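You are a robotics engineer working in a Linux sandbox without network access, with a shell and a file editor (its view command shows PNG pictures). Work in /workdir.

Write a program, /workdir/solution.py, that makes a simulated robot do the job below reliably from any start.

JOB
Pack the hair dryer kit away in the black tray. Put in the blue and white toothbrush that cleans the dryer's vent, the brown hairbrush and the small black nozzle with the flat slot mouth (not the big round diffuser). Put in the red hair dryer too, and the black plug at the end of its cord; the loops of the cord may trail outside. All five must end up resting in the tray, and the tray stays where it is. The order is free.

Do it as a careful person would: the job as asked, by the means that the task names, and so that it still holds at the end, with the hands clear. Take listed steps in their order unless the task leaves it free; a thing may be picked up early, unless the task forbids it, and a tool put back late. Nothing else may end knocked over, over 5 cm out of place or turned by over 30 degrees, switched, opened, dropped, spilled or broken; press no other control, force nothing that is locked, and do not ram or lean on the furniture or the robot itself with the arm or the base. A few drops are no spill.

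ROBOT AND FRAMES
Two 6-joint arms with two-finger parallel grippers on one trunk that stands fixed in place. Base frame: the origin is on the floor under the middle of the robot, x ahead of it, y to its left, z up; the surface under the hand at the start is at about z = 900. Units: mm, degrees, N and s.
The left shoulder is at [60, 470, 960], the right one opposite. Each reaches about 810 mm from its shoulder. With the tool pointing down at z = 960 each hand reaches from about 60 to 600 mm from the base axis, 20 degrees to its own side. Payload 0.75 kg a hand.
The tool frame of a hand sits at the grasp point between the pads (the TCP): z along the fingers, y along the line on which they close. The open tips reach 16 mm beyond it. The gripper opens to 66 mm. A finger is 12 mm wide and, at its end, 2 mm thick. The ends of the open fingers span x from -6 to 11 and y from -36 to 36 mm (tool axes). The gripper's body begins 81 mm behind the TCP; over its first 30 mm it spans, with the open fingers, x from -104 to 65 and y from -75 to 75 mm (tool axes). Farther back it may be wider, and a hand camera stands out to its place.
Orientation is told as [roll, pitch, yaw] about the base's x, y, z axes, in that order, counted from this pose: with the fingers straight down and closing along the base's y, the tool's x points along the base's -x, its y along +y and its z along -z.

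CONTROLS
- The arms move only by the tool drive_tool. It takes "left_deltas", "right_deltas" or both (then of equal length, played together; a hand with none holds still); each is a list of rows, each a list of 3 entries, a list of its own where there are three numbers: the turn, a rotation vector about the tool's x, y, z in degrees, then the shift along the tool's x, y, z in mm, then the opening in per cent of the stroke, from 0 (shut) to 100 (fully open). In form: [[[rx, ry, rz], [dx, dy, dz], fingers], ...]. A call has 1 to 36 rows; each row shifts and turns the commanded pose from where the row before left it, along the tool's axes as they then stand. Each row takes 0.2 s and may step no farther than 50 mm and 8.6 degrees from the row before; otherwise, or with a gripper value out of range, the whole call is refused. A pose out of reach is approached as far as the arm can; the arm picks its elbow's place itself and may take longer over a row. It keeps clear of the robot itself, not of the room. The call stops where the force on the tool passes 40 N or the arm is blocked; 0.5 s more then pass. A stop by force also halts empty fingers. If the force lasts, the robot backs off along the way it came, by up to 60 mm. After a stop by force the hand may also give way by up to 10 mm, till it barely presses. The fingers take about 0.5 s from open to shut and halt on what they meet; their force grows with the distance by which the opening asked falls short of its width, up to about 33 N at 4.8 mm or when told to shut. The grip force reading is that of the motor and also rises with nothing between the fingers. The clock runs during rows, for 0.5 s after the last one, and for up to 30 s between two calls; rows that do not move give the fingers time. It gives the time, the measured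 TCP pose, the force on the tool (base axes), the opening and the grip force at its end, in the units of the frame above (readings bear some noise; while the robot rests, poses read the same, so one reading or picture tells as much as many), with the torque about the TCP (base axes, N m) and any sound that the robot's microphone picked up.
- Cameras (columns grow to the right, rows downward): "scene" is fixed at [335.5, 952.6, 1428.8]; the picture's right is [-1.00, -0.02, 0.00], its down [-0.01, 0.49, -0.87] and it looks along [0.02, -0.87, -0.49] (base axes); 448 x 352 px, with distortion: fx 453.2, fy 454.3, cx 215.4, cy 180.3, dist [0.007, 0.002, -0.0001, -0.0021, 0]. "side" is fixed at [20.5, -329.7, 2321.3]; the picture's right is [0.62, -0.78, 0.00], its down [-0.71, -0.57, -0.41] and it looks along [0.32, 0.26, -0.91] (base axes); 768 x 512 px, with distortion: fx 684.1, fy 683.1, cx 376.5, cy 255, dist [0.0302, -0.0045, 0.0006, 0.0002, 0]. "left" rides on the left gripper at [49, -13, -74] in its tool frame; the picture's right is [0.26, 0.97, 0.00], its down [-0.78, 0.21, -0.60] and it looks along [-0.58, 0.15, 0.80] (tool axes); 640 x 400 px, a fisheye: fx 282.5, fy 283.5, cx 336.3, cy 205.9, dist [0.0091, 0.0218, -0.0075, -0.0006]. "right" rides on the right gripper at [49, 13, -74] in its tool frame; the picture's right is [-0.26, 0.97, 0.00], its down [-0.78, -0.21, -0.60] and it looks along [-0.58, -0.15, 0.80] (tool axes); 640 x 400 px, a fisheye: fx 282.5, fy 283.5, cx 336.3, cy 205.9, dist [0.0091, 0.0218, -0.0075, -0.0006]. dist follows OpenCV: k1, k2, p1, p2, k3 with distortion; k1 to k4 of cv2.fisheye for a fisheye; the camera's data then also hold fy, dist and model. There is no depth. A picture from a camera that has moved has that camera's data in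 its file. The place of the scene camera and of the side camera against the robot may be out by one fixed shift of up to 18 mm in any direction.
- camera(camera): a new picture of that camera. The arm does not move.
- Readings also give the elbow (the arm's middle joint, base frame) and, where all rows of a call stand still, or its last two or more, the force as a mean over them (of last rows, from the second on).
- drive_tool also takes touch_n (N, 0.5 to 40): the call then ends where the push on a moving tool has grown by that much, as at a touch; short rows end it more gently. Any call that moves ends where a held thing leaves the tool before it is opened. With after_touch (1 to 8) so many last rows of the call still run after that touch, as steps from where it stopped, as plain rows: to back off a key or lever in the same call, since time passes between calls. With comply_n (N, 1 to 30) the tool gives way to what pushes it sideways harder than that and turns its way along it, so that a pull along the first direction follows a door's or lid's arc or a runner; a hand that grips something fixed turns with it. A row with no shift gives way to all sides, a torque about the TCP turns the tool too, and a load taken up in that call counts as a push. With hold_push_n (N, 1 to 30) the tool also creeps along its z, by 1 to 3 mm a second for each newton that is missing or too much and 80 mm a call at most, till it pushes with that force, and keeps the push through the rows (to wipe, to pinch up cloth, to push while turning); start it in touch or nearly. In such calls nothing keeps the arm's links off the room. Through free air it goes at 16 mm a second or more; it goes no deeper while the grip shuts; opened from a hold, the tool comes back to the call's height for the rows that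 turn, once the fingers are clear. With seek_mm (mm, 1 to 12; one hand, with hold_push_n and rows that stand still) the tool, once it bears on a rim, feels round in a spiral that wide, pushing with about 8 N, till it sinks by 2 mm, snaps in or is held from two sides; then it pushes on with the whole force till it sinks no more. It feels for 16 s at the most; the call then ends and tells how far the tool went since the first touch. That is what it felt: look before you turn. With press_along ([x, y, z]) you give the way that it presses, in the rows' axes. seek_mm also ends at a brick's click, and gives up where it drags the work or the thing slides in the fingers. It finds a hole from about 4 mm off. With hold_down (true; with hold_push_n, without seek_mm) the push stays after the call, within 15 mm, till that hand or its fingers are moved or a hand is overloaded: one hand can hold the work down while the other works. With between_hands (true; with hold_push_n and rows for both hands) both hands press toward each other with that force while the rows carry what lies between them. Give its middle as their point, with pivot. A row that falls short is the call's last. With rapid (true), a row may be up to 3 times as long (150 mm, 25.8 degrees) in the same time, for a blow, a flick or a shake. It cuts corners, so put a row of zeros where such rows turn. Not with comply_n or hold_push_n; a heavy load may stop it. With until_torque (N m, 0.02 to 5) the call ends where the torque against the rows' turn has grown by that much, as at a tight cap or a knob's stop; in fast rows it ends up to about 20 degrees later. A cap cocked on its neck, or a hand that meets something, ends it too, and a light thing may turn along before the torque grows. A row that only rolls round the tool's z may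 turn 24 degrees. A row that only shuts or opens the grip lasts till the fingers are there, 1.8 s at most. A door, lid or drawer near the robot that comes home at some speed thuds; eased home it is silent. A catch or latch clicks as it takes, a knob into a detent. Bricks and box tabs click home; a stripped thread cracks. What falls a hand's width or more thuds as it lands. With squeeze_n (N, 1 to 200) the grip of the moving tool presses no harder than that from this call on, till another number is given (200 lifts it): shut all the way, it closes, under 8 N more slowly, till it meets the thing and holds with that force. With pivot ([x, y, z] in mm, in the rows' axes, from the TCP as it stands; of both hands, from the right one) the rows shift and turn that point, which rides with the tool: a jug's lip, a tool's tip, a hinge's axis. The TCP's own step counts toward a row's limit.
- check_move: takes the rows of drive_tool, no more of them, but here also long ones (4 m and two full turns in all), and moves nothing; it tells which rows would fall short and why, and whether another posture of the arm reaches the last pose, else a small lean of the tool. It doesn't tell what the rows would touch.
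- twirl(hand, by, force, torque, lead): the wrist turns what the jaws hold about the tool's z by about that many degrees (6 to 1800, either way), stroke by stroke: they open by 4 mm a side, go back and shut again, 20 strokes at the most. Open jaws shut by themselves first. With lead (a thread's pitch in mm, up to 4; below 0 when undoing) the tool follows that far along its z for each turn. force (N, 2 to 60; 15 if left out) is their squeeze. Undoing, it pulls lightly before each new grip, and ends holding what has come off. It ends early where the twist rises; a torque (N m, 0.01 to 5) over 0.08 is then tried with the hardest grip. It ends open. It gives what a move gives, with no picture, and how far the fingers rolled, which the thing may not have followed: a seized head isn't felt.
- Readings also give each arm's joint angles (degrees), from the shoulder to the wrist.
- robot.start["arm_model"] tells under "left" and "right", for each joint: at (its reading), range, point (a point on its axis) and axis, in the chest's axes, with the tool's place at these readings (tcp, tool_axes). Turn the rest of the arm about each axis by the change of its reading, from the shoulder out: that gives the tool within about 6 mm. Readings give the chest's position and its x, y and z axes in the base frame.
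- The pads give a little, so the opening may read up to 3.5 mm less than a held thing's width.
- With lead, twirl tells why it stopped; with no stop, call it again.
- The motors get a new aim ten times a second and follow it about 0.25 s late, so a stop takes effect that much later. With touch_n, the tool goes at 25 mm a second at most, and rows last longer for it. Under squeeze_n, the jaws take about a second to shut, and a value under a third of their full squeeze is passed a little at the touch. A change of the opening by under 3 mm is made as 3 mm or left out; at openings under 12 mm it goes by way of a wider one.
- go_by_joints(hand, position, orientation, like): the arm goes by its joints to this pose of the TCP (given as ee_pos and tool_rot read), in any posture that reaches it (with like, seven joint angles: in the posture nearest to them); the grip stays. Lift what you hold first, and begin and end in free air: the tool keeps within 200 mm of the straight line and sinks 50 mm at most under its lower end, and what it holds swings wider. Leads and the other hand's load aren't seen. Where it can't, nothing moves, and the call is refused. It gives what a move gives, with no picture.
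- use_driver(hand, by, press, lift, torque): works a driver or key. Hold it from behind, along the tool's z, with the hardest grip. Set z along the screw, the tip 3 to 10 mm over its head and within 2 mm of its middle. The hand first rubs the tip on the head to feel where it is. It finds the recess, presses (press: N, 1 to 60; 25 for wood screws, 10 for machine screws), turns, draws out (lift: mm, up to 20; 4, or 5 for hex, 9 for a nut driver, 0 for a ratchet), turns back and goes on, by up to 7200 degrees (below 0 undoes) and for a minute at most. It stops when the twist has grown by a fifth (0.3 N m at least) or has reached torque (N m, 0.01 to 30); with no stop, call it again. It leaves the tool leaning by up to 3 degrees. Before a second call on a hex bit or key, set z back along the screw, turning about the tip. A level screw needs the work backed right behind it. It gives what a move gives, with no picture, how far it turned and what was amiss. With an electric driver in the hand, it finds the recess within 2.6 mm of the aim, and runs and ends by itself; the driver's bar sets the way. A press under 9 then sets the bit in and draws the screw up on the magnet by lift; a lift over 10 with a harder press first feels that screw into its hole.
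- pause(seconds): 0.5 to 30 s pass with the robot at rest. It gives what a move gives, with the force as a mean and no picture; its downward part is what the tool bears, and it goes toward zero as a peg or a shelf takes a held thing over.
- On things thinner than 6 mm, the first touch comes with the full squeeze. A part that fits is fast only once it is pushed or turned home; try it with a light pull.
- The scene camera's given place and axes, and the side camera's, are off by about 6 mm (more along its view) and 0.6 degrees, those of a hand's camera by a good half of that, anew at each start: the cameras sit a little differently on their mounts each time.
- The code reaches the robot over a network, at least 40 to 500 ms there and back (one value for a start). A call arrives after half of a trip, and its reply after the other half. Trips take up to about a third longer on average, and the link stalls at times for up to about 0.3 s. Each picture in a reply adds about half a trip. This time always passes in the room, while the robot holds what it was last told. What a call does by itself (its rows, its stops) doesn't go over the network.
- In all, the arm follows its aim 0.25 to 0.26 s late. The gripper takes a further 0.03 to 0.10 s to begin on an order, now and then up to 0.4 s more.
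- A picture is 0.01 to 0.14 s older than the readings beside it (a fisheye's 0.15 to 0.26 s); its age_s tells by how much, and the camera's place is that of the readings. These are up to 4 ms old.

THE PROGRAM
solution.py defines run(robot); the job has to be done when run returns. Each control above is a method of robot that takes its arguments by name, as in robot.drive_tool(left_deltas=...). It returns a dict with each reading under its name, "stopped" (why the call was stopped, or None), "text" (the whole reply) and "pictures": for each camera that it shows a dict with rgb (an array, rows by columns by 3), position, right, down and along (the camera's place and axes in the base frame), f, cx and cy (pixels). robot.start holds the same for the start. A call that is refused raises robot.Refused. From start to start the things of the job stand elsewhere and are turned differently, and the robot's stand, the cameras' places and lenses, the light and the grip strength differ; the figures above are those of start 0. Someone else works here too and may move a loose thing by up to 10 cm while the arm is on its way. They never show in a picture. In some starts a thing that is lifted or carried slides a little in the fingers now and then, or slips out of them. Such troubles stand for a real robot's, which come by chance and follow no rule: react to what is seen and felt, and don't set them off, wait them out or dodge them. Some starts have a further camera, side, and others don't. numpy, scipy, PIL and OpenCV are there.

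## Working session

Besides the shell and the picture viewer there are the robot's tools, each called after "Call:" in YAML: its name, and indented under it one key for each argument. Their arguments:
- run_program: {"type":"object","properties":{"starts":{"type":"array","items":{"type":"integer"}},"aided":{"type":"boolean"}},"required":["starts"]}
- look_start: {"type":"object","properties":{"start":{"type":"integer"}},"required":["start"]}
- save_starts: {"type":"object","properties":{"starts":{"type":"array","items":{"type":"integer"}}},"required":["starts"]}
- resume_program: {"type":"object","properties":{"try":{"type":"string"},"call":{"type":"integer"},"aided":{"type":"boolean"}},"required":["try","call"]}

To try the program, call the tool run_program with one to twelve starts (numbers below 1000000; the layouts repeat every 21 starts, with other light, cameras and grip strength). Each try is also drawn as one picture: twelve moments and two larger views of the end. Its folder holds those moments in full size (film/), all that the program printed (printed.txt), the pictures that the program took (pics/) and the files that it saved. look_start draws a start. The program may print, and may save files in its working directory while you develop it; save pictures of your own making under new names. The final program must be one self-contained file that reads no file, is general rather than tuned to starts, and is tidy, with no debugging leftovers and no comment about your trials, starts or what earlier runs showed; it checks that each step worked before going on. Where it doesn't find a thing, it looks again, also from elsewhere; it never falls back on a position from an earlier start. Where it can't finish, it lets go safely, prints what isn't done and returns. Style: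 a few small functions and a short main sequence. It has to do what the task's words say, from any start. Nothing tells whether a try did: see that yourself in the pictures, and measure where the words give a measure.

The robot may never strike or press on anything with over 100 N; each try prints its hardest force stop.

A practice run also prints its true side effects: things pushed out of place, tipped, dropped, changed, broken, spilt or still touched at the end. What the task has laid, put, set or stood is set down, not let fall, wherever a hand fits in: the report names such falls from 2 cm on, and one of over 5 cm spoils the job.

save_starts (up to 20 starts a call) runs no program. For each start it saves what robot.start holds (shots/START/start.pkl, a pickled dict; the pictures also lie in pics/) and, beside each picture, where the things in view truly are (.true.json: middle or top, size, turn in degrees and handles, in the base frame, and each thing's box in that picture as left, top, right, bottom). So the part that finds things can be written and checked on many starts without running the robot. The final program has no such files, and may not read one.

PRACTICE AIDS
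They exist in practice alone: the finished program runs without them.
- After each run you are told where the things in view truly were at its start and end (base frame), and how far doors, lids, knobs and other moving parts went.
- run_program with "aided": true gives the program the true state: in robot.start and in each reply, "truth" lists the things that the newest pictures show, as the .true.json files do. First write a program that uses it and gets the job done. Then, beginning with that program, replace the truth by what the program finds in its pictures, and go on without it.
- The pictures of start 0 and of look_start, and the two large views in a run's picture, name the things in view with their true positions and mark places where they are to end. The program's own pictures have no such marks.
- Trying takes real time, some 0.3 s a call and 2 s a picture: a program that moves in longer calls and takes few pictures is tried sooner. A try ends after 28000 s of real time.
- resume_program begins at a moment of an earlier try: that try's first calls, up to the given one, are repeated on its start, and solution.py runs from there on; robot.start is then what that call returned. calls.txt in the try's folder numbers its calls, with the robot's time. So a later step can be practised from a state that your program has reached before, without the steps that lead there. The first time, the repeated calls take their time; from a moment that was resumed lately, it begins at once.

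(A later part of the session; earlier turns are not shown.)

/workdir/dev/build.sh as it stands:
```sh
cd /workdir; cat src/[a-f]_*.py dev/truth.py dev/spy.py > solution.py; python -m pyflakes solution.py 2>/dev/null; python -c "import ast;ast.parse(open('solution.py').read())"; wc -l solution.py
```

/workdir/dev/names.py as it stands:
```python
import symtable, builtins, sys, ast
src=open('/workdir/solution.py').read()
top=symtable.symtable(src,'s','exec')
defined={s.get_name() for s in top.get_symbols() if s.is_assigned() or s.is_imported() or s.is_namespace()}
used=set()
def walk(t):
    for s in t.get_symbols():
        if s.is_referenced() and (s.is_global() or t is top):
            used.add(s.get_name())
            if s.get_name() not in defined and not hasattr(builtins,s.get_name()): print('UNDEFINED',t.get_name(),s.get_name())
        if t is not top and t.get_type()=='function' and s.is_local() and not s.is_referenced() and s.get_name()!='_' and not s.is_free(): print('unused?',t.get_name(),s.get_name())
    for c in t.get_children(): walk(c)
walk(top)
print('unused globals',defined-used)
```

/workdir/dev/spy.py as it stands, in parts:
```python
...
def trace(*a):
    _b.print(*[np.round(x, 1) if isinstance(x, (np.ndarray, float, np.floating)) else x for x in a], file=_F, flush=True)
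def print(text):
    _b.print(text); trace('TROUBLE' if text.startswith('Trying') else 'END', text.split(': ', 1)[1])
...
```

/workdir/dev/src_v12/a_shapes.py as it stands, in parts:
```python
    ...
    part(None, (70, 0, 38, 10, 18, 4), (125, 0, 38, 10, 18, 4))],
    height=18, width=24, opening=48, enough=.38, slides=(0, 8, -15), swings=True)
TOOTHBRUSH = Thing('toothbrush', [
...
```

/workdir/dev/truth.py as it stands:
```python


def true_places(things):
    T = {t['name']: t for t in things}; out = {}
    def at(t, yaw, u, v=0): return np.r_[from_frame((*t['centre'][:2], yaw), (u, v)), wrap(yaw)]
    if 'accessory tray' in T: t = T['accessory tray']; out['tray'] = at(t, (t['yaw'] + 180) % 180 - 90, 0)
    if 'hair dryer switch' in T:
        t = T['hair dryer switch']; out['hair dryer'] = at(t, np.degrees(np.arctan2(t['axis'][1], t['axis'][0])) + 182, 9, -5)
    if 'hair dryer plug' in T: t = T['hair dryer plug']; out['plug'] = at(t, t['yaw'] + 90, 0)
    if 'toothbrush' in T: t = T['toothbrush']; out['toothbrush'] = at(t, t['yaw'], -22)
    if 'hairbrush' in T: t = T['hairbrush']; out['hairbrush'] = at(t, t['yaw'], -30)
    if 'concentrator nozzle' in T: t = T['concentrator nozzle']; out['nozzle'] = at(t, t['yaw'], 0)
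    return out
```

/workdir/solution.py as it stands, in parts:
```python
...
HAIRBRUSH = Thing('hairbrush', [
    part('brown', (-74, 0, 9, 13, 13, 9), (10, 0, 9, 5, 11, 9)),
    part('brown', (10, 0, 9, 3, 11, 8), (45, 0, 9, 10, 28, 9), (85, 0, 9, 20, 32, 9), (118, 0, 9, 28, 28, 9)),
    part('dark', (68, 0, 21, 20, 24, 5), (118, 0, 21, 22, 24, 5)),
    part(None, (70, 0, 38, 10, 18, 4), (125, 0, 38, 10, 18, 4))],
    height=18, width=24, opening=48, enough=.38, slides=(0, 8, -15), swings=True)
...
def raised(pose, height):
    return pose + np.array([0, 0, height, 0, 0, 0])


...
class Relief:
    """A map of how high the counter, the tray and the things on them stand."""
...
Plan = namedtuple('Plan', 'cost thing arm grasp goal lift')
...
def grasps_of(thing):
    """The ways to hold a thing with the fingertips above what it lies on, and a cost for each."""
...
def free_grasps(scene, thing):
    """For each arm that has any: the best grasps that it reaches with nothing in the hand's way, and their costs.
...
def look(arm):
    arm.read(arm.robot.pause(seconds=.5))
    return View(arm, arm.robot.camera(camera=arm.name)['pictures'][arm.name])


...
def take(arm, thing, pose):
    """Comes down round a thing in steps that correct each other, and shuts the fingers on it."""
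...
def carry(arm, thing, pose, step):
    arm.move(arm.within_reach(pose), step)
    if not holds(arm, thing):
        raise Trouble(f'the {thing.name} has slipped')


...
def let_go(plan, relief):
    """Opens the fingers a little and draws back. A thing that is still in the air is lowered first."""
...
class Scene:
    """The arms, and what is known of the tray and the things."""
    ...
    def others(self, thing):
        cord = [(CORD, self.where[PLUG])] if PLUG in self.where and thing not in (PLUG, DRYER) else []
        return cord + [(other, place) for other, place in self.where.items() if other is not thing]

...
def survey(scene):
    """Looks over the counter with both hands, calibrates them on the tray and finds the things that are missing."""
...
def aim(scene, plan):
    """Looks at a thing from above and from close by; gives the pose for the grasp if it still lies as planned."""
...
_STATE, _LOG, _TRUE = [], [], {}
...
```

Call:
run_program:
  starts: [236,362,364,196,202,207,291,300,306,319]
  aided: true

```text
start 236: the program ran to its end; ended at 946 s after 467 calls; force stops 0; side effects: none; picture: runs/037_start236/film.png
truly, at the start (base frame, mm): toothbrush middle [598.0, 285.0, 908.0], turned 19.0 degrees; accessory tray middle [520.0, 80.0, 910.0], turned -90.0 degrees; hairbrush middle [450.0, 491.0, 920.0], turned 152.0 degrees; concentrator nozzle middle [393.0, 263.0, 928.0], turned -174.0 degrees; hair dryer plug middle [426.0, -90.0, 909.0], turned 92.0 degrees; hair dryer middle [650.0, -386.0, 921.0], turned 130.0 degrees; hair dryer cord middle [491.0, -266.0, 905.0]
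truly, at the end (base frame, mm): toothbrush middle [411.0, 109.0, 912.0], turned -60.0 degrees; accessory tray middle [518.0, 79.0, 910.0], turned -90.0 degrees; hairbrush middle [570.0, 167.0, 924.0], turned -9.0 degrees; concentrator nozzle middle [393.0, 58.0, 932.0], turned -30.0 degrees; hair dryer plug middle [393.0, -8.0, 912.0], turned 94.0 degrees; hair dryer middle [536.0, 42.0, 930.0], turned -106.0 degrees; hair dryer cord middle [456.0, -205.0, 909.0]; outlet switch middle [696.0, 645.0, 1017.0], turned to -12.0 degrees (shut -12.0, open 12.0)
truly, parts that move: outlet switch turns from -12 (shut) to 12 (open) degrees: -12 at the start, -12 to -12 on the way, -12 at the end; hair dryer switch slides from 0 (shut) to 22 (open) mm: 0 at the start, 0 to 0 on the way, 0 at the end; fan wheel turns from 0 (shut) to 360 (open) degrees: -0.7 at the start, -0.7 to 2.3 on the way, 1.8 at the end
Done: all five things lie in the tray.

start 362: the program ran to its end; ended at 928 s after 517 calls; force stops 0; side effects: none; picture: runs/037_start362/film.png
truly, at the start (base frame, mm): toothbrush middle [598.0, 285.0, 908.0], turned 19.0 degrees; accessory tray middle [520.0, 80.0, 910.0], turned -90.0 degrees; hairbrush middle [450.0, 491.0, 920.0], turned 152.0 degrees; concentrator nozzle middle [393.0, 263.0, 928.0], turned -174.0 degrees; hair dryer plug middle [426.0, -90.0, 909.0], turned 92.0 degrees; hair dryer middle [650.0, -386.0, 921.0], turned 130.0 degrees; comb middle [450.0, 1000.0, 902.0], turned -90.0 degrees; hair dryer cord middle [491.0, -266.0, 905.0]
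truly, at the end (base frame, mm): toothbrush middle [387.0, 108.0, 912.0], turned 80.0 degrees; accessory tray middle [520.0, 80.0, 910.0], turned -90.0 degrees; hairbrush middle [577.0, 158.0, 924.0], turned -10.0 degrees; concentrator nozzle middle [440.0, 38.0, 932.0], turned -60.0 degrees; hair dryer plug middle [398.0, -10.0, 912.0], turned 97.0 degrees; hair dryer middle [537.0, 40.0, 930.0], turned -108.0 degrees; hair dryer cord middle [453.0, -202.0, 909.0]; outlet switch middle [696.0, 645.0, 1017.0], turned to -12.0 degrees (shut -12.0, open 12.0)
truly, parts that move: outlet switch turns from -12 (shut) to 12 (open) degrees: -12 at the start, -12 to -12 on the way, -12 at the end; fan wheel turns from 0 (shut) to 360 (open) degrees: 0 at the start, -0.9 to 1.9 on the way, 1.9 at the end; hair dryer switch slides from 0 (shut) to 22 (open) mm: 0 at the start, 0 to 0 on the way, 0 at the end; right grey cupboard door turns from 0 (shut) to 108 (open) degrees: 0 at the start, 0 to 0 on the way, 0 at the end
Trying again: the toothbrush is not where it was.
Trying again: the left arm was stopped in row 3 (left hand): the held thing left the tool; the commanded pose is now the measured one.
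Done: all five things lie in the tray.

start 364: the program ran to its end; ended at 699 s after 420 calls; force stops 0; side effects: none; picture: runs/037_start364/film.png
truly, at the start (base frame, mm): toothbrush middle [558.0, 246.0, 908.0], turned 8.0 degrees; accessory tray middle [470.0, 30.0, 910.0], turned -90.0 degrees; hairbrush middle [543.0, 379.0, 920.0], turned -156.0 degrees; concentrator nozzle middle [293.0, 341.0, 928.0], turned -118.0 degrees; hair dryer plug middle [376.0, -140.0, 909.0], turned 92.0 degrees; hair dryer middle [600.0, -436.0, 921.0], turned 130.0 degrees; hair dryer cord middle [441.0, -316.0, 905.0]; comb middle [400.0, 950.0, 902.0], turned -90.0 degrees; outlet switch middle [646.0, 595.0, 1017.0], turned to -12.0 degrees (shut -12.0, open 12.0)
truly, at the end (base frame, mm): toothbrush middle [326.0, 59.0, 912.0], turned 99.0 degrees; accessory tray middle [470.0, 30.0, 910.0], turned -90.0 degrees; hairbrush middle [516.0, 112.0, 924.0], turned -11.0 degrees; concentrator nozzle middle [371.0, 88.0, 932.0], turned 90.0 degrees; hair dryer plug middle [350.0, -73.0, 912.0], turned 101.0 degrees; hair dryer middle [483.0, -16.0, 930.0], turned -107.0 degrees; hair dryer cord middle [399.0, -258.0, 909.0]; outlet switch middle [646.0, 595.0, 1017.0], turned to -12.0 degrees (shut -12.0, open 12.0)
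truly, parts that move: outlet switch turns from -12 (shut) to 12 (open) degrees: -12 at the start, -12 to -12 on the way, -12 at the end; fan wheel turns from 0 (shut) to 360 (open) degrees: 0 at the start, -2.1 to 0 on the way, -2.1 at the end; hair dryer switch slides from 0 (shut) to 22 (open) mm: 0 at the start, 0 to 0 on the way, 0 at the end
Done: all five things lie in the tray.

start 196: the program ran to its end; ended at 849 s after 454 calls; force stops 0; side effects: none; picture: runs/037_start196/film.png
truly, at the start (base frame, mm): toothbrush middle [558.0, 246.0, 908.0], turned 8.0 degrees; accessory tray middle [470.0, 30.0, 910.0], turned -90.0 degrees; hairbrush middle [543.0, 379.0, 920.0], turned -156.0 degrees; concentrator nozzle middle [293.0, 341.0, 928.0], turned -118.0 degrees; hair dryer plug middle [376.0, -140.0, 909.0], turned 92.0 degrees; hair dryer middle [600.0, -436.0, 921.0], turned 130.0 degrees; hair dryer cord middle [441.0, -316.0, 905.0]
truly, at the end (base frame, mm): toothbrush middle [362.0, 60.0, 912.0], turned -61.0 degrees; accessory tray middle [470.0, 30.0, 910.0], turned -90.0 degrees; hairbrush middle [515.0, 104.0, 924.0], turned -9.0 degrees; concentrator nozzle middle [340.0, 12.0, 932.0], turned 153.0 degrees; hair dryer plug middle [327.0, -45.0, 912.0], turned 100.0 degrees; hair dryer middle [479.0, -30.0, 930.0], turned -114.0 degrees; hair dryer cord middle [378.0, -247.0, 909.0]; outlet switch middle [646.0, 595.0, 1017.0], turned to -12.0 degrees (shut -12.0, open 12.0)
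truly, parts that move: outlet switch turns from -12 (shut) to 12 (open) degrees: -12 at the start, -12 to -12 on the way, -12 at the end; hair dryer switch slides from 0 (shut) to 22 (open) mm: 0 at the start, 0 to 0 on the way, 0 at the end; fan wheel turns from 0 (shut) to 360 (open) degrees: 0.2 at the start, -0.2 to 0.2 on the way, -0.2 at the end
Trying again: the hairbrush hangs too low in the fingers.
Done: all five things lie in the tray.

start 202: the program ran to its end; ended at 731 s after 405 calls; force stops 0; side effects: none; picture: runs/037_start202/film.png
truly, at the start (base frame, mm): toothbrush middle [543.0, 272.0, 908.0], turned 162.0 degrees; accessory tray middle [520.0, 80.0, 910.0], turned -90.0 degrees; hairbrush middle [569.0, 448.0, 920.0], turned -51.0 degrees; concentrator nozzle middle [406.0, 372.0, 928.0], turned -71.0 degrees; hair dryer plug middle [426.0, -90.0, 909.0], turned 92.0 degrees; hair dryer middle [650.0, -386.0, 921.0], turned 130.0 degrees; hair dryer cord middle [491.0, -266.0, 905.0]; hair dryer switch middle [670.0, -351.0, 942.0], slid to 0.0 (shut 0.0, open 22.0)
truly, at the end (base frame, mm): toothbrush middle [389.0, 109.0, 912.0], turned 111.0 degrees; accessory tray middle [519.0, 80.0, 910.0], turned -90.0 degrees; hairbrush middle [576.0, 162.0, 924.0], turned -9.0 degrees; concentrator nozzle middle [422.0, 160.0, 932.0], turned -29.0 degrees; hair dryer plug middle [394.0, -10.0, 912.0], turned 93.0 degrees; hair dryer middle [523.0, 45.0, 930.0], turned -102.0 degrees; hair dryer cord middle [454.0, -204.0, 909.0]; outlet switch middle [696.0, 645.0, 1017.0], turned to -12.0 degrees (shut -12.0, open 12.0)
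truly, parts that move: hair dryer switch slides from 0 (shut) to 22 (open) mm: 0 at the start, 0 to 0 on the way, 0 at the end; outlet switch turns from -12 (shut) to 12 (open) degrees: -12 at the start, -12 to -12 on the way, -12 at the end; fan wheel turns from 0 (shut) to 360 (open) degrees: 0 at the start, -1.5 to 0 on the way, -0.2 at the end
Done: all five things lie in the tray.

start 207: the program ran to its end; ended at 804 s after 385 calls; force stops 0; side effects: none; picture: runs/037_start207/film.png
truly, at the start (base frame, mm): toothbrush middle [614.0, 324.0, 908.0], turned 177.0 degrees; accessory tray middle [470.0, 130.0, 910.0], turned -90.0 degrees; hairbrush middle [396.0, 534.0, 920.0], turned 103.0 degrees; concentrator nozzle middle [277.0, 421.0, 928.0], turned 139.0 degrees; hair dryer plug middle [376.0, -40.0, 909.0], turned 92.0 degrees; hair dryer middle [600.0, -336.0, 921.0], turned 130.0 degrees; hair dryer cord middle [441.0, -216.0, 905.0]; hair dryer switch middle [620.0, -301.0, 942.0], slid to 0.0 (shut 0.0, open 22.0)
truly, at the end (base frame, mm): toothbrush middle [509.0, 231.0, 912.0], turned 180.0 degrees; accessory tray middle [470.0, 130.0, 910.0], turned -90.0 degrees; hairbrush middle [349.0, 140.0, 924.0], turned 71.0 degrees; concentrator nozzle middle [411.0, 91.0, 932.0], turned -151.0 degrees; hair dryer plug middle [345.0, 19.0, 913.0], turned 103.0 degrees; hair dryer middle [512.0, 106.0, 930.0], turned -98.0 degrees; outlet switch middle [646.0, 695.0, 1017.0], turned to -12.0 degrees (shut -12.0, open 12.0); fan wheel middle [476.0, 161.0, 943.0], turned to -2.2 degrees (shut 0.0, open 360.0)
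truly, parts that move: hair dryer switch slides from 0 (shut) to 22 (open) mm: 0 at the start, 0 to 0 on the way, 0 at the end; outlet switch turns from -12 (shut) to 12 (open) degrees: -12 at the start, -12 to -12 on the way, -12 at the end; fan wheel turns from 0 (shut) to 360 (open) degrees: -2.4 at the start, -2.6 to -1.7 on the way, -2.2 at the end
Trying again: the hairbrush is not where it was.
Done: all five things lie in the tray.

start 291: the program ran to its end; ended at 939 s after 545 calls; force stops 0; side effects: none; picture: runs/037_start291/film.png
truly, at the start (base frame, mm): toothbrush middle [614.0, 324.0, 908.0], turned 177.0 degrees; accessory tray middle [470.0, 130.0, 910.0], turned -90.0 degrees; hairbrush middle [396.0, 534.0, 920.0], turned 103.0 degrees; concentrator nozzle middle [277.0, 421.0, 928.0], turned 139.0 degrees; hair dryer plug middle [376.0, -40.0, 909.0], turned 92.0 degrees; hair dryer middle [600.0, -336.0, 921.0], turned 130.0 degrees; hair dryer cord middle [441.0, -216.0, 905.0]; hair dryer switch middle [620.0, -301.0, 942.0], slid to 0.0 (shut 0.0, open 22.0)
truly, at the end (base frame, mm): toothbrush middle [351.0, 145.0, 912.0], turned -111.0 degrees; accessory tray middle [469.0, 130.0, 910.0], turned -90.0 degrees; hairbrush middle [526.0, 211.0, 924.0], turned -10.0 degrees; concentrator nozzle middle [391.0, 99.0, 932.0], turned -141.0 degrees; hair dryer plug middle [348.0, 34.0, 913.0], turned 95.0 degrees; hair dryer middle [494.0, 87.0, 930.0], turned -114.0 degrees; outlet switch middle [646.0, 695.0, 1017.0], turned to -12.0 degrees (shut -12.0, open 12.0); hair dryer cord middle [402.0, -152.0, 910.0]; fan wheel middle [475.0, 150.0, 943.0], turned to 1.1 degrees (shut 0.0, open 360.0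)
truly, parts that move: hair dryer switch slides from 0 (shut) to 22 (open) mm: 0 at the start, 0 to 0 on the way, 0 at the end; outlet switch turns from -12 (shut) to 12 (open) degrees: -12 at the start, -12 to -12 on the way, -12 at the end; fan wheel turns from 0 (shut) to 360 (open) degrees: -0.7 at the start, -0.7 to 1.5 on the way, 1.1 at the end
Trying again: the hairbrush is not where it was.
Trying again: the left arm was stopped in row 2 (left hand): the held thing left the tool; the commanded pose is now the measured one.
Done: all five things lie in the tray.

start 300: the program ran to its end; ended at 832 s after 460 calls; force stops 0; side effects: none; picture: runs/037_start300/film.png
truly, at the start (base frame, mm): toothbrush middle [585.0, 340.0, 908.0], turned -16.0 degrees; accessory tray middle [520.0, 130.0, 910.0], turned -90.0 degrees; hairbrush middle [432.0, 483.0, 920.0], turned 150.0 degrees; concentrator nozzle middle [372.0, 344.0, 928.0], turned 4.0 degrees; hair dryer plug middle [426.0, -40.0, 909.0], turned 92.0 degrees; hair dryer middle [650.0, -336.0, 921.0], turned 130.0 degrees; hair dryer cord middle [491.0, -216.0, 905.0]
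truly, at the end (base frame, mm): toothbrush middle [458.0, 225.0, 912.0], turned 1.0 degrees; accessory tray middle [522.0, 125.0, 910.0], turned -89.0 degrees; hairbrush middle [569.0, 190.0, 924.0], turned -8.0 degrees; concentrator nozzle middle [406.0, 160.0, 932.0], turned 120.0 degrees; hair dryer plug middle [380.0, 77.0, 913.0], turned 92.0 degrees; hair dryer middle [509.0, 69.0, 930.0], turned -113.0 degrees; outlet switch middle [696.0, 695.0, 1017.0], turned to -12.0 degrees (shut -12.0, open 12.0)
truly, parts that move: outlet switch turns from -12 (shut) to 12 (open) degrees: -12 at the start, -12 to -12 on the way, -12 at the end; hair dryer switch slides from 0 (shut) to 22 (open) mm: 0 at the start, 0 to 0 on the way, 0 at the end; fan wheel turns from 0 (shut) to 360 (open) degrees: 0 at the start, -10.6 to 0 on the way, -8.2 at the end; middle yellow cupboard door turns from 0 (shut) to 108 (open) degrees: 0 at the start, 0 to 0 on the way, 0 at the end
Done: all five things lie in the tray.

start 306: the program ran to its end; ended at 704 s after 389 calls; force stops 0; side effects: none; picture: runs/037_start306/film.png
truly, at the start (base frame, mm): toothbrush middle [588.0, 359.0, 908.0], turned 11.0 degrees; accessory tray middle [520.0, 130.0, 910.0], turned -90.0 degrees; hairbrush middle [518.0, 559.0, 920.0], turned -53.0 degrees; concentrator nozzle middle [369.0, 315.0, 928.0], turned 178.0 degrees; hair dryer plug middle [426.0, -40.0, 909.0], turned 92.0 degrees; hair dryer middle [650.0, -336.0, 921.0], turned 130.0 degrees; hair dryer cord middle [491.0, -216.0, 905.0]
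truly, at the end (base frame, mm): toothbrush middle [470.0, 204.0, 912.0], turned -10.0 degrees; accessory tray middle [520.0, 128.0, 910.0], turned -90.0 degrees; hairbrush middle [577.0, 207.0, 924.0], turned -10.0 degrees; concentrator nozzle middle [402.0, 136.0, 932.0], turned 149.0 degrees; hair dryer plug middle [376.0, 57.0, 913.0], turned 102.0 degrees; hair dryer middle [526.0, 89.0, 930.0], turned -108.0 degrees
truly, parts that move: outlet switch turns from -12 (shut) to 12 (open) degrees: -12 at the start, -12 to -12 on the way, -12 at the end; fan wheel turns from 0 (shut) to 360 (open) degrees: 0 at the start, -2.7 to 0.5 on the way, -2.7 at the end; hair dryer switch slides from 0 (shut) to 22 (open) mm: 0 at the start, 0 to 0 on the way, 0 at the end
Done: all five things lie in the tray.

start 319: the program ran to its end; ended at 878 s after 483 calls; force stops 0; side effects: none; picture: runs/037_start319/film.png
truly, at the start (base frame, mm): toothbrush middle [575.0, 280.0, 908.0], turned 27.0 degrees; accessory tray middle [567.0, 79.0, 910.0], turned -89.0 degrees; hairbrush middle [501.0, 498.0, 920.0], turned -106.0 degrees; concentrator nozzle middle [419.0, 275.0, 928.0], turned 0.0 degrees; hair dryer plug middle [426.0, -90.0, 909.0], turned 92.0 degrees; hair dryer middle [650.0, -386.0, 921.0], turned 130.0 degrees; hair dryer cord middle [491.0, -266.0, 905.0]; comb middle [450.0, 1000.0, 902.0], turned -90.0 degrees; outlet switch middle [696.0, 645.0, 1017.0], turned to -12.0 degrees (shut -12.0, open 12.0)
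truly, at the end (base frame, mm): toothbrush middle [497.0, 142.0, 912.0], turned -9.0 degrees; accessory tray middle [567.0, 79.0, 910.0], turned -89.0 degrees; hairbrush middle [607.0, 150.0, 924.0], turned -10.0 degrees; concentrator nozzle middle [452.0, 67.0, 932.0], turned -27.0 degrees; hair dryer plug middle [430.0, 2.0, 912.0], turned 89.0 degrees; hair dryer middle [559.0, 16.0, 929.0], turned -112.0 degrees; hair dryer cord middle [461.0, -206.0, 909.0]; outlet switch middle [696.0, 645.0, 1017.0], turned to -12.0 degrees (shut -12.0, open 12.0)
truly, parts that move: outlet switch turns from -12 (shut) to 12 (open) degrees: -12 at the start, -12 to -12 on the way, -12 at the end; hair dryer switch slides from 0 (shut) to 22 (open) mm: 0 at the start, 0 to 0 on the way, 0 at the end; fan wheel turns from 0 (shut) to 360 (open) degrees: -3 at the start, -3 to -2 on the way, -2 at the end
Trying again: the hairbrush is not where it was.
Done: all five things lie in the tray.
```

```bash
cd /workdir; cat > dev/sw.py <<'E'
import sys,re,glob
for f in sorted(glob.glob('/workdir/runs/'+sys.argv[1]+'/trace.txt')):
    cur=None; out=[]
    for l in open(f):
        w=l.split()
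        if l.startswith('PLAN'): cur=[l.strip()[5:80],[],0]; out.append(cur)
        elif w and w[0]=='swing' and 'true' in w: cur[1].append(f"{w[2]}/{float(w[w.index('true')+1]):.0f}"); cur[2]=max(cur[2],float(w[w.index('z')+1]))
        elif l.startswith('TROUBLE') and cur: cur[1].append('SLIP' if 'left the tool' in l or 'slipped' in l else 'LOW' if 'hangs' in l else 'T')
    for h,s,z in out:
        if any(x in('SLIP','LOW') or (x!='T' and abs(int(x.split('/')[0]))>=6) for x in s): print(f.split('/')[-2], re.sub(r'\s+',' ',h)[:52],'zmax',z,' '.join(s))
E
python dev/sw.py '037_*'; grep -h "height" runs/037_*/trace.txt | awk '{print int($2)}' | sort -n | uniq -c | tr '\n' ' '
```

```text
037_start196 hairbrush left 8.6 grasp [ 8. 20.3 180. -5. 4. ] goa zmax 951.0 -18/18 LOW
037_start196 hairbrush left 3.9 grasp [ 0. 20.7 0. 5. -4. ] goal  zmax 970.0 0/1 2/1 4/1 6/1 6/2 6/2 6/2 4/2 4/3 4/2 4/3 4/3 4/4 4/3 4/4 4/3 4/4 4/4 4/4 6/4 6/4 6/4 6/4 8/5 8/5 8/5
037_start207 hairbrush left 15.4 grasp [ 0. 18. 180. 0. 0.] goal  zmax 962.0 0/2 0/2 -4/4 -4/4 -4/4 -4/4 -4/4 -4/4 -6/4 -4/4 -4/4 -4/4 -4/4
037_start236 toothbrush left 12.1 grasp [ 0. 15.7 0. 10. 0. ] goa zmax 952.0 0/3 0/3 0/3 0/2 0/3 0/3 0/3 0/3 2/3 2/3 0/3 0/3 0/3 0/3 0/3 2/4 6/4 6/4 2/4 2/4
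037_start291 hairbrush left 17.4 grasp [ 0. 21.6 0. 0. -8. ] goal zmax 953.0 4/6 6/6 SLIP
037_start291 hairbrush left 17.3 grasp [ 0. 22.1 0. -5. -8. ] goa zmax 978.0 12/11 12/12 12/12 12/12 12/12 12/13 12/13 14/13 14/13 14/13 14/14 14/14 14/14 14/14 14/14 16/15 16/15 16/14 16/15 16/15
037_start306 toothbrush left 21.6 grasp [-25. 14. 180. 0. 0.] goa zmax 956.0 -2/3 0/3 -2/3 0/3 0/3 -6/6 -6/5 0/5 -2/6
037_start362 hairbrush left 19.0 grasp [ 8. 23.3 0. 10. -8. ] goa zmax 969.0 6/6 6/6 6/7 6/7 6/7 6/7 8/7 8/7 8/8 8/8 8/8 8/8 8/8 8/8 10/9 10/9 10/9 10/9 10/9 10/9 10/9 10/10 10/9 10/10 10/10 10/10 10/10 10/10 12/10 10/11 12/10
037_start362 toothbrush left 27.0 grasp [ 0. 17.1 0. 25. 0. ] goa zmax 951.0 0/3 0/3 SLIP
      9 32      36 36       3 37       9 38       2 39       1 40       1 41       1 58 
```

```bash
cd /workdir; bash dev/build.sh; cat >> solution.py <<'E'

def _exp(robot):
    scene = Scene(robot); survey(scene); arm = scene.arms[0]; th = HAIRBRUSH
    turn = free_grasps(scene, th)[arm][0][0][2]
    def tilt():
        look(arm); t = [t for t in _LOG[-1][-1].get('truth', []) if t['name'] == th.name]
        return (round(t[0]['tilt']), round(t[0]['centre'][2] - arm.pose[2])) if t else None
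    for height, roll, lean, slide in [(h, r, l, s) for r, l, s in ((-8, 5, 0), (8, 5, 0), (0, 0, 0), (-4, 15, 8)) for h in (18, 15)] * 2:
        g = [g for g in grasps_of(replace(th, height=height))[0] if (g[[0, 2, 3, 4]] == (slide, turn, lean, roll)).all()][0].copy()
        plan = Plan(0, th, arm, g, scene.where[th], 0); relief = Relief(scene.tray, scene.others(th)); out = []
        try:
            pose = aim(scene, plan)
            try:
                take(arm, th, pose); g[1] += arm.pose[2] - pose[2]; start = arm.pose; out.append(round(arm.width, 1))
                carry(arm, th, raised(start, 15), 8); carry(arm, th, raised(start, 36), 20); out.append(tilt())
                for d in (-30, 0, -30, 0):
                    carry(arm, th, raised(start, 36) + [d, 0, 0, 0, 0, 0], 20); out.append(tilt())
                for h in 21, 11, 5, 1: carry(arm, th, raised(start, h), 8)
            finally: let_go(plan, relief)
        except Trouble as t:
            out.append(str(t)[:60])
            if th not in scene.where: scene.where[th] = scene.last[th]
        trace('EXP', height, 'roll', roll, 'lean', lean, 'slide', slide, 'h', g[1], out)
_run = _exp
E
```

```text
1228 solution.py
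```

Call:
run_program:
  starts: [236,291,364,363]
  aided: true

```text
start 236: the program ran to its end; ended at 875 s after 582 calls; force stops 0; side effects: none; picture: runs/038_start236/film.png
truly, at the start (base frame, mm): toothbrush middle [598.0, 285.0, 908.0], turned 19.0 degrees; accessory tray middle [520.0, 80.0, 910.0], turned -90.0 degrees; hairbrush middle [450.0, 491.0, 920.0], turned 152.0 degrees; concentrator nozzle middle [393.0, 263.0, 928.0], turned -174.0 degrees; hair dryer plug middle [426.0, -90.0, 909.0], turned 92.0 degrees; hair dryer middle [650.0, -386.0, 921.0], turned 130.0 degrees; hair dryer cord middle [491.0, -266.0, 905.0]
truly, at the end (base frame, mm): toothbrush middle [598.0, 285.0, 908.0], turned 19.0 degrees; accessory tray middle [520.0, 80.0, 910.0], turned -90.0 degrees; hairbrush middle [512.0, 530.0, 920.0], turned 132.0 degrees; concentrator nozzle middle [393.0, 263.0, 928.0], turned -174.0 degrees; hair dryer plug middle [426.0, -90.0, 909.0], turned 92.0 degrees; hair dryer middle [650.0, -386.0, 921.0], turned 130.0 degrees; outlet switch middle [696.0, 645.0, 1017.0], turned to -12.0 degrees (shut -12.0, open 12.0); hair dryer cord middle [491.0, -266.0, 905.0]; air thermometer middle [885.0, 748.0, 970.0], turned -90.0 degrees
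truly, parts that move: outlet switch turns from -12 (shut) to 12 (open) degrees: -12 at the start, -12 to -12 on the way, -12 at the end; hair dryer switch slides from 0 (shut) to 22 (open) mm: 0 at the start, 0 to 0 on the way, 0 at the end

start 291: the program ran to its end; ended at 699 s after 588 calls; force stops 0; side effects: none; picture: runs/038_start291/film.png
truly, at the start (base frame, mm): toothbrush middle [614.0, 324.0, 908.0], turned 177.0 degrees; accessory tray middle [470.0, 130.0, 910.0], turned -90.0 degrees; hairbrush middle [396.0, 534.0, 920.0], turned 103.0 degrees; concentrator nozzle middle [277.0, 421.0, 928.0], turned 139.0 degrees; hair dryer plug middle [376.0, -40.0, 909.0], turned 92.0 degrees; hair dryer middle [600.0, -336.0, 921.0], turned 130.0 degrees; hair dryer cord middle [441.0, -216.0, 905.0]; hair dryer switch middle [620.0, -301.0, 942.0], slid to 0.0 (shut 0.0, open 22.0)
truly, at the end (base frame, mm): toothbrush middle [614.0, 324.0, 908.0], turned 177.0 degrees; accessory tray middle [470.0, 130.0, 910.0], turned -90.0 degrees; hairbrush middle [393.0, 541.0, 920.0], turned 101.0 degrees; concentrator nozzle middle [277.0, 421.0, 928.0], turned 139.0 degrees; hair dryer plug middle [376.0, -40.0, 909.0], turned 92.0 degrees; hair dryer middle [600.0, -336.0, 921.0], turned 130.0 degrees; outlet switch middle [646.0, 695.0, 1017.0], turned to -12.0 degrees (shut -12.0, open 12.0); hair dryer cord middle [441.0, -216.0, 905.0]; hair dryer switch middle [620.0, -301.0, 942.0], slid to 0.0 (shut 0.0, open 22.0)
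truly, parts that move: hair dryer switch slides from 0 (shut) to 22 (open) mm: 0 at the start, 0 to 0 on the way, 0 at the end; outlet switch turns from -12 (shut) to 12 (open) degrees: -12 at the start, -12 to -12 on the way, -12 at the end

start 364: the program ran to its end; ended at 698 s after 594 calls; force stops 0; side effects: none; picture: runs/038_start364/film.png
truly, at the start (base frame, mm): toothbrush middle [558.0, 246.0, 908.0], turned 8.0 degrees; accessory tray middle [470.0, 30.0, 910.0], turned -90.0 degrees; hairbrush middle [543.0, 379.0, 920.0], turned -156.0 degrees; concentrator nozzle middle [293.0, 341.0, 928.0], turned -118.0 degrees; hair dryer plug middle [376.0, -140.0, 909.0], turned 92.0 degrees; hair dryer middle [600.0, -436.0, 921.0], turned 130.0 degrees; hair dryer cord middle [441.0, -316.0, 905.0]; comb middle [400.0, 950.0, 902.0], turned -90.0 degrees; outlet switch middle [646.0, 595.0, 1017.0], turned to -12.0 degrees (shut -12.0, open 12.0)
truly, at the end (base frame, mm): toothbrush middle [558.0, 246.0, 908.0], turned 8.0 degrees; accessory tray middle [470.0, 30.0, 910.0], turned -90.0 degrees; hairbrush middle [527.0, 378.0, 920.0], turned -160.0 degrees; concentrator nozzle middle [293.0, 341.0, 928.0], turned -118.0 degrees; hair dryer plug middle [376.0, -140.0, 909.0], turned 92.0 degrees; hair dryer middle [600.0, -436.0, 921.0], turned 130.0 degrees; outlet switch middle [646.0, 595.0, 1017.0], turned to -12.0 degrees (shut -12.0, open 12.0); hair dryer cord middle [441.0, -316.0, 905.0]; hair dryer switch middle [620.0, -401.0, 942.0], slid to 0.0 (shut 0.0, open 22.0); fan wheel middle [664.0, -445.0, 939.0], turned to 0.0 degrees (shut 0.0, open 360.0)
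truly, parts that move: outlet switch turns from -12 (shut) to 12 (open) degrees: -12 at the start, -12 to -12 on the way, -12 at the end; fan wheel turns from 0 (shut) to 360 (open) degrees: 0 at the start, 0 to 0 on the way, 0 at the end; hair dryer switch slides from 0 (shut) to 22 (open) mm: 0 at the start, 0 to 0 on the way, 0 at the end

start 363: the program ran to its end; ended at 765 s after 606 calls; force stops 0; side effects: none; picture: runs/038_start363/film.png
truly, at the start (base frame, mm): toothbrush middle [585.0, 340.0, 908.0], turned -16.0 degrees; accessory tray middle [520.0, 130.0, 910.0], turned -90.0 degrees; hairbrush middle [432.0, 483.0, 920.0], turned 150.0 degrees; concentrator nozzle middle [372.0, 344.0, 928.0], turned 4.0 degrees; hair dryer plug middle [426.0, -40.0, 909.0], turned 92.0 degrees; hair dryer middle [650.0, -336.0, 921.0], turned 130.0 degrees; hair dryer cord middle [491.0, -216.0, 905.0]; outlet switch middle [696.0, 695.0, 1017.0], turned to -12.0 degrees (shut -12.0, open 12.0)
truly, at the end (base frame, mm): toothbrush middle [585.0, 340.0, 908.0], turned -16.0 degrees; accessory tray middle [520.0, 130.0, 910.0], turned -90.0 degrees; hairbrush middle [426.0, 472.0, 920.0], turned 145.0 degrees; concentrator nozzle middle [372.0, 344.0, 928.0], turned 4.0 degrees; hair dryer plug middle [426.0, -40.0, 909.0], turned 92.0 degrees; hair dryer middle [650.0, -336.0, 921.0], turned 130.0 degrees; outlet switch middle [696.0, 695.0, 1017.0], turned to -12.0 degrees (shut -12.0, open 12.0); hair dryer cord middle [491.0, -216.0, 905.0]
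truly, parts that move: outlet switch turns from -12 (shut) to 12 (open) degrees: -12 at the start, -12 to -12 on the way, -12 at the end; hair dryer switch slides from 0 (shut) to 22 (open) mm: 0 at the start, 0 to 0 on the way, 0 at the end
```

```bash
cd /workdir; for d in runs/038_*; do echo $d; grep EXP $d/trace.txt | sed 's/np.float64//g' | sort -k4,4n -k2,2n -s; done
```

```text
runs/038_start236
EXP 15 roll -8 lean 5 slide 0 h 18.6 [25.1, (3, 1), (4, 0), (4, 0), (3, 0), (4, 0)]
EXP 15 roll -8 lean 5 slide 0 h 19.0 [24.7, (3, 0), (3, 0), (4, -1), (3, -1), (4, -1)]
EXP 18 roll -8 lean 5 slide 0 h 22.5 ['the hairbrush is not where it was']
EXP 18 roll -8 lean 5 slide 0 h 22.0 [24.8, (14, -14), (14, -13), (15, -15), (13, -14), (15, -14)]
EXP 15 roll -4 lean 15 slide 8 h 17.5 [23.7, (2, 4), (2, 2), (2, 2), (3, 3), (2, 2)]
EXP 15 roll -4 lean 15 slide 8 h 16.6 [23.5, (3, 4), (3, 4), (3, 3), (3, 2), (3, 3)]
EXP 18 roll -4 lean 15 slide 8 h 21.2 [23.7, (3, -1), (3, -1), (3, -1), (3, -1), (3, -1)]
EXP 18 roll -4 lean 15 slide 8 h 21.5 [23.0, (3, -1), (3, -1), (3, -2), (3, -2), (3, -2)]
EXP 15 roll 0 lean 0 slide 0 h 13.5 [24.7, (3, 7), (3, 6), (3, 6), (3, 6), (3, 5)]
EXP 15 roll 0 lean 0 slide 0 h 13.7 [24.7, (3, 7), (2, 6), (3, 5), (2, 6), (2, 7)]
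EXP 18 roll 0 lean 0 slide 0 h 18.2 [24.8, (2, 2), (2, 2), (2, 1), (1, 2), (2, 1)]
EXP 18 roll 0 lean 0 slide 0 h 16.0 [24.4, (3, 4), (3, 3), (3, 3), (3, 3), (3, 3)]
EXP 15 roll 8 lean 5 slide 0 h 18.6 [25.1, (1, 2), (1, 1), (2, 1), (1, 1), (2, 0)]
EXP 15 roll 8 lean 5 slide 0 h 18.7 [25.4, (2, 2), (2, 1), (3, 1), (2, 1), (2, 1)]
EXP 18 roll 8 lean 5 slide 0 h 22.0 [24.7, (3, -2), (3, -4), (4, -5), (5, -5), (5, -5)]
EXP 18 roll 8 lean 5 slide 0 h 20.7 [25.0, (4, -3), (4, -3), (5, -5), (5, -5), (6, -6)]
runs/038_start291
EXP 15 roll -8 lean 5 slide 0 h 18.6 [23.4, (3, 2), (3, 1), (3, 1), (4, 1), (3, 1)]
EXP 15 roll -8 lean 5 slide 0 h 19.9 [23.8, 'the left arm was stopped in row 2 (left hand): the held thin']
EXP 18 roll -8 lean 5 slide 0 h 22.5 [23.4, (15, -12), (15, -12), (16, -13), (14, -12), (16, -13)]
EXP 18 roll -8 lean 5 slide 0 h 22.7 [23.8, (15, -13), (15, -13), (17, -14), (13, -12), (16, -14)]
EXP 15 roll -4 lean 15 slide 8 h 18.4 [25.1, (3, 2), (4, -1), (4, 0), (4, -1), (4, 0)]
EXP 15 roll -4 lean 15 slide 8 h 18.6 [23.4, (3, 1), (3, 1), (2, 2), (3, 1), (2, 0)]
EXP 18 roll -4 lean 15 slide 8 h 20.9 [23.0, (2, -1), (2, -1), (3, -1), (2, -2), (3, -2)]
EXP 18 roll -4 lean 15 slide 8 h 20.0 [24.1, (2, 0), (2, -1), (1, -1), (2, 0), (1, 0)]
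EXP 15 roll 0 lean 0 slide 0 h 14.1 [23.2, (3, 5), (3, 5), (4, 6), (3, 5), (3, 5)]
EXP 15 roll 0 lean 0 slide 0 h 13.3 [23.2, (3, 6), (3, 5), (3, 6), (3, 6), (3, 6)]
EXP 18 roll 0 lean 0 slide 0 h 18.4 [23.4, (3, 1), (3, 1), (3, 1), (3, 1), (3, 1)]
EXP 18 roll 0 lean 0 slide 0 h 16.8 [23.2, (2, 3), (2, 3), (1, 4), (2, 4), (2, 3)]
EXP 15 roll 8 lean 5 slide 0 h 19.0 [23.8, (1, 0), (1, 0), (1, 1), (1, 0), (1, 1)]
EXP 15 roll 8 lean 5 slide 0 h 19.1 [23.9, (2, 1), (2, 0), (2, 0), (3, 0), (2, 0)]
EXP 18 roll 8 lean 5 slide 0 h 22.0 [23.4, (16, -12), (15, -12), (16, -13), (15, -11), (16, -12)]
EXP 18 roll 8 lean 5 slide 0 h 21.5 [23.4, (11, -8), (11, -8), (12, -9), (11, -8), (12, -9)]
runs/038_start363
EXP 15 roll -8 lean 5 slide 0 h 18.0 [25.1, (1, 2), (1, 1), (1, 1), (1, 2), (1, 1)]
EXP 15 roll -8 lean 5 slide 0 h 19.2 [25.1, (2, 1), (2, 0), (2, 0), (2, 0), (2, 0)]
EXP 18 roll -8 lean 5 slide 0 h 20.8 [24.4, (3, 0), (3, -1), (3, -1), (3, -1), (4, -2)]
EXP 18 roll -8 lean 5 slide 0 h 20.6 [24.9, (3, -2), (4, -2), (4, -2), (4, -2), (4, -2)]
EXP 15 roll -4 lean 15 slide 8 h 19.5 [23.4, (3, 1), (3, 1), (3, 1), (3, 1), (3, 0)]
EXP 15 roll -4 lean 15 slide 8 h 18.8 [23.2, (3, 2), (2, 1), (3, 1), (3, 1), (3, 1)]
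EXP 18 roll -4 lean 15 slide 8 h 21.9 [23.2, (3, -3), (3, -2), (4, -2), (3, -2), (3, -3)]
EXP 18 roll -4 lean 15 slide 8 h 19.6 [22.9, (2, 0), (2, 0), (3, 0), (2, 0), (2, -1)]
EXP 15 roll 0 lean 0 slide 0 h 14.7 [24.6, (1, 5), (1, 5), (2, 5), (1, 6), (2, 5)]
EXP 15 roll 0 lean 0 slide 0 h 14.5 [24.4, (1, 5), (0, 5), (1, 5), (1, 5), (1, 5)]
EXP 18 roll 0 lean 0 slide 0 h 17.4 [24.3, (2, 3), (2, 3), (2, 3), (2, 2), (2, 3)]
EXP 18 roll 0 lean 0 slide 0 h 17.1 [24.3, (1, 3), (2, 3), (2, 3), (1, 2), (2, 3)]
EXP 15 roll 8 lean 5 slide 0 h 17.9 [24.4, (3, 1), (3, 2), (3, 1), (4, 1), (3, 1)]
EXP 15 roll 8 lean 5 slide 0 h 18.4 [24.9, (1, 1), (1, 1), (2, 0), (1, 1), (1, 1)]
EXP 18 roll 8 lean 5 slide 0 h 20.3 [24.6, (3, -1), (3, -1), (3, -1), (3, -1), (3, -2)]
EXP 18 roll 8 lean 5 slide 0 h 19.4 [24.4, (3, 1), (3, -1), (3, -1), (3, -1), (3, 0)]
runs/038_start364
EXP 15 roll -8 lean 5 slide 0 h 21.0 [24.4, (3, 0), (3, 0), (3, -1), (3, -1), (3, -1)]
EXP 15 roll -8 lean 5 slide 0 h 19.9 [24.4, (3, 0), (2, 0), (3, 0), (3, -1), (3, -1)]
EXP 18 roll -8 lean 5 slide 0 h 21.9 [24.4, (3, -2), (3, -2), (3, -3), (4, -3), (3, -3)]
EXP 18 roll -8 lean 5 slide 0 h 26.5 [24.8, (15, -19), (13, -17), (16, -19), (12, -17), (17, -20)]
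EXP 15 roll -4 lean 15 slide 8 h 19.6 [23.2, (3, 1), (3, 1), (3, 0), (2, 0), (3, 0)]
EXP 15 roll -4 lean 15 slide 8 h 19.6 [23.6, (3, 0), (3, 0), (3, 0), (2, 0), (3, 0)]
EXP 18 roll -4 lean 15 slide 8 h 22.8 [23.2, (3, -2), (2, -3), (3, -2), (3, -2), (4, -3)]
EXP 18 roll -4 lean 15 slide 8 h 21.0 [23.2, (2, -1), (2, -2), (2, -1), (1, -1), (2, -1)]
EXP 15 roll 0 lean 0 slide 0 h 15.5 [24.4, (2, 4), (2, 4), (3, 4), (2, 5), (2, 4)]
EXP 15 roll 0 lean 0 slide 0 h 16.1 [24.0, (2, 4), (1, 4), (2, 4), (2, 4), (2, 3)]
EXP 18 roll 0 lean 0 slide 0 h 16.7 [24.2, (2, 3), 'the left arm was stopped in row 3 (left hand): the held thin']
EXP 18 roll 0 lean 0 slide 0 h 15.7 [24.0, (3, 4), (3, 5), (3, 3), (3, 4), (3, 3)]
EXP 15 roll 8 lean 5 slide 0 h 18.7 [24.4, (5, -4), (5, -4), (6, -4), (5, -3), (6, -4)]
EXP 15 roll 8 lean 5 slide 0 h 19.4 [24.6, (2, -1), (2, -1), (3, -1), (3, -1), (3, 0)]
EXP 18 roll 8 lean 5 slide 0 h 22.2 [24.6, (2, -3), (2, -4), (3, -4), (3, -4), (3, -4)]
EXP 18 roll 8 lean 5 slide 0 h 23.4 [24.8, (12, -12), (12, -13), (12, -13), (12, -12), (13, -13)]
```

```bash
cd /workdir; sed -i 's/height=18, width=24, opening=48/height=15, width=24, opening=48/' src/a_shapes.py; bash dev/final.sh; grep -n "height=15" solution.py; python dev/names.py solution.py | tail -3; awk 'length>120' solution.py | wc -l; cp -r src dev/src_v13; cp solution.py dev/solution_039.py
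```

```text
1142 solution.py
d8541931f8ec6af926d6563d6193c588  solution.py
86:    height=15, width=24, opening=48, enough=.38, slides=(0, 8, -15), swings=True)
unused? aim planned
unused? genexpr .0
unused globals {'run'}
0
```

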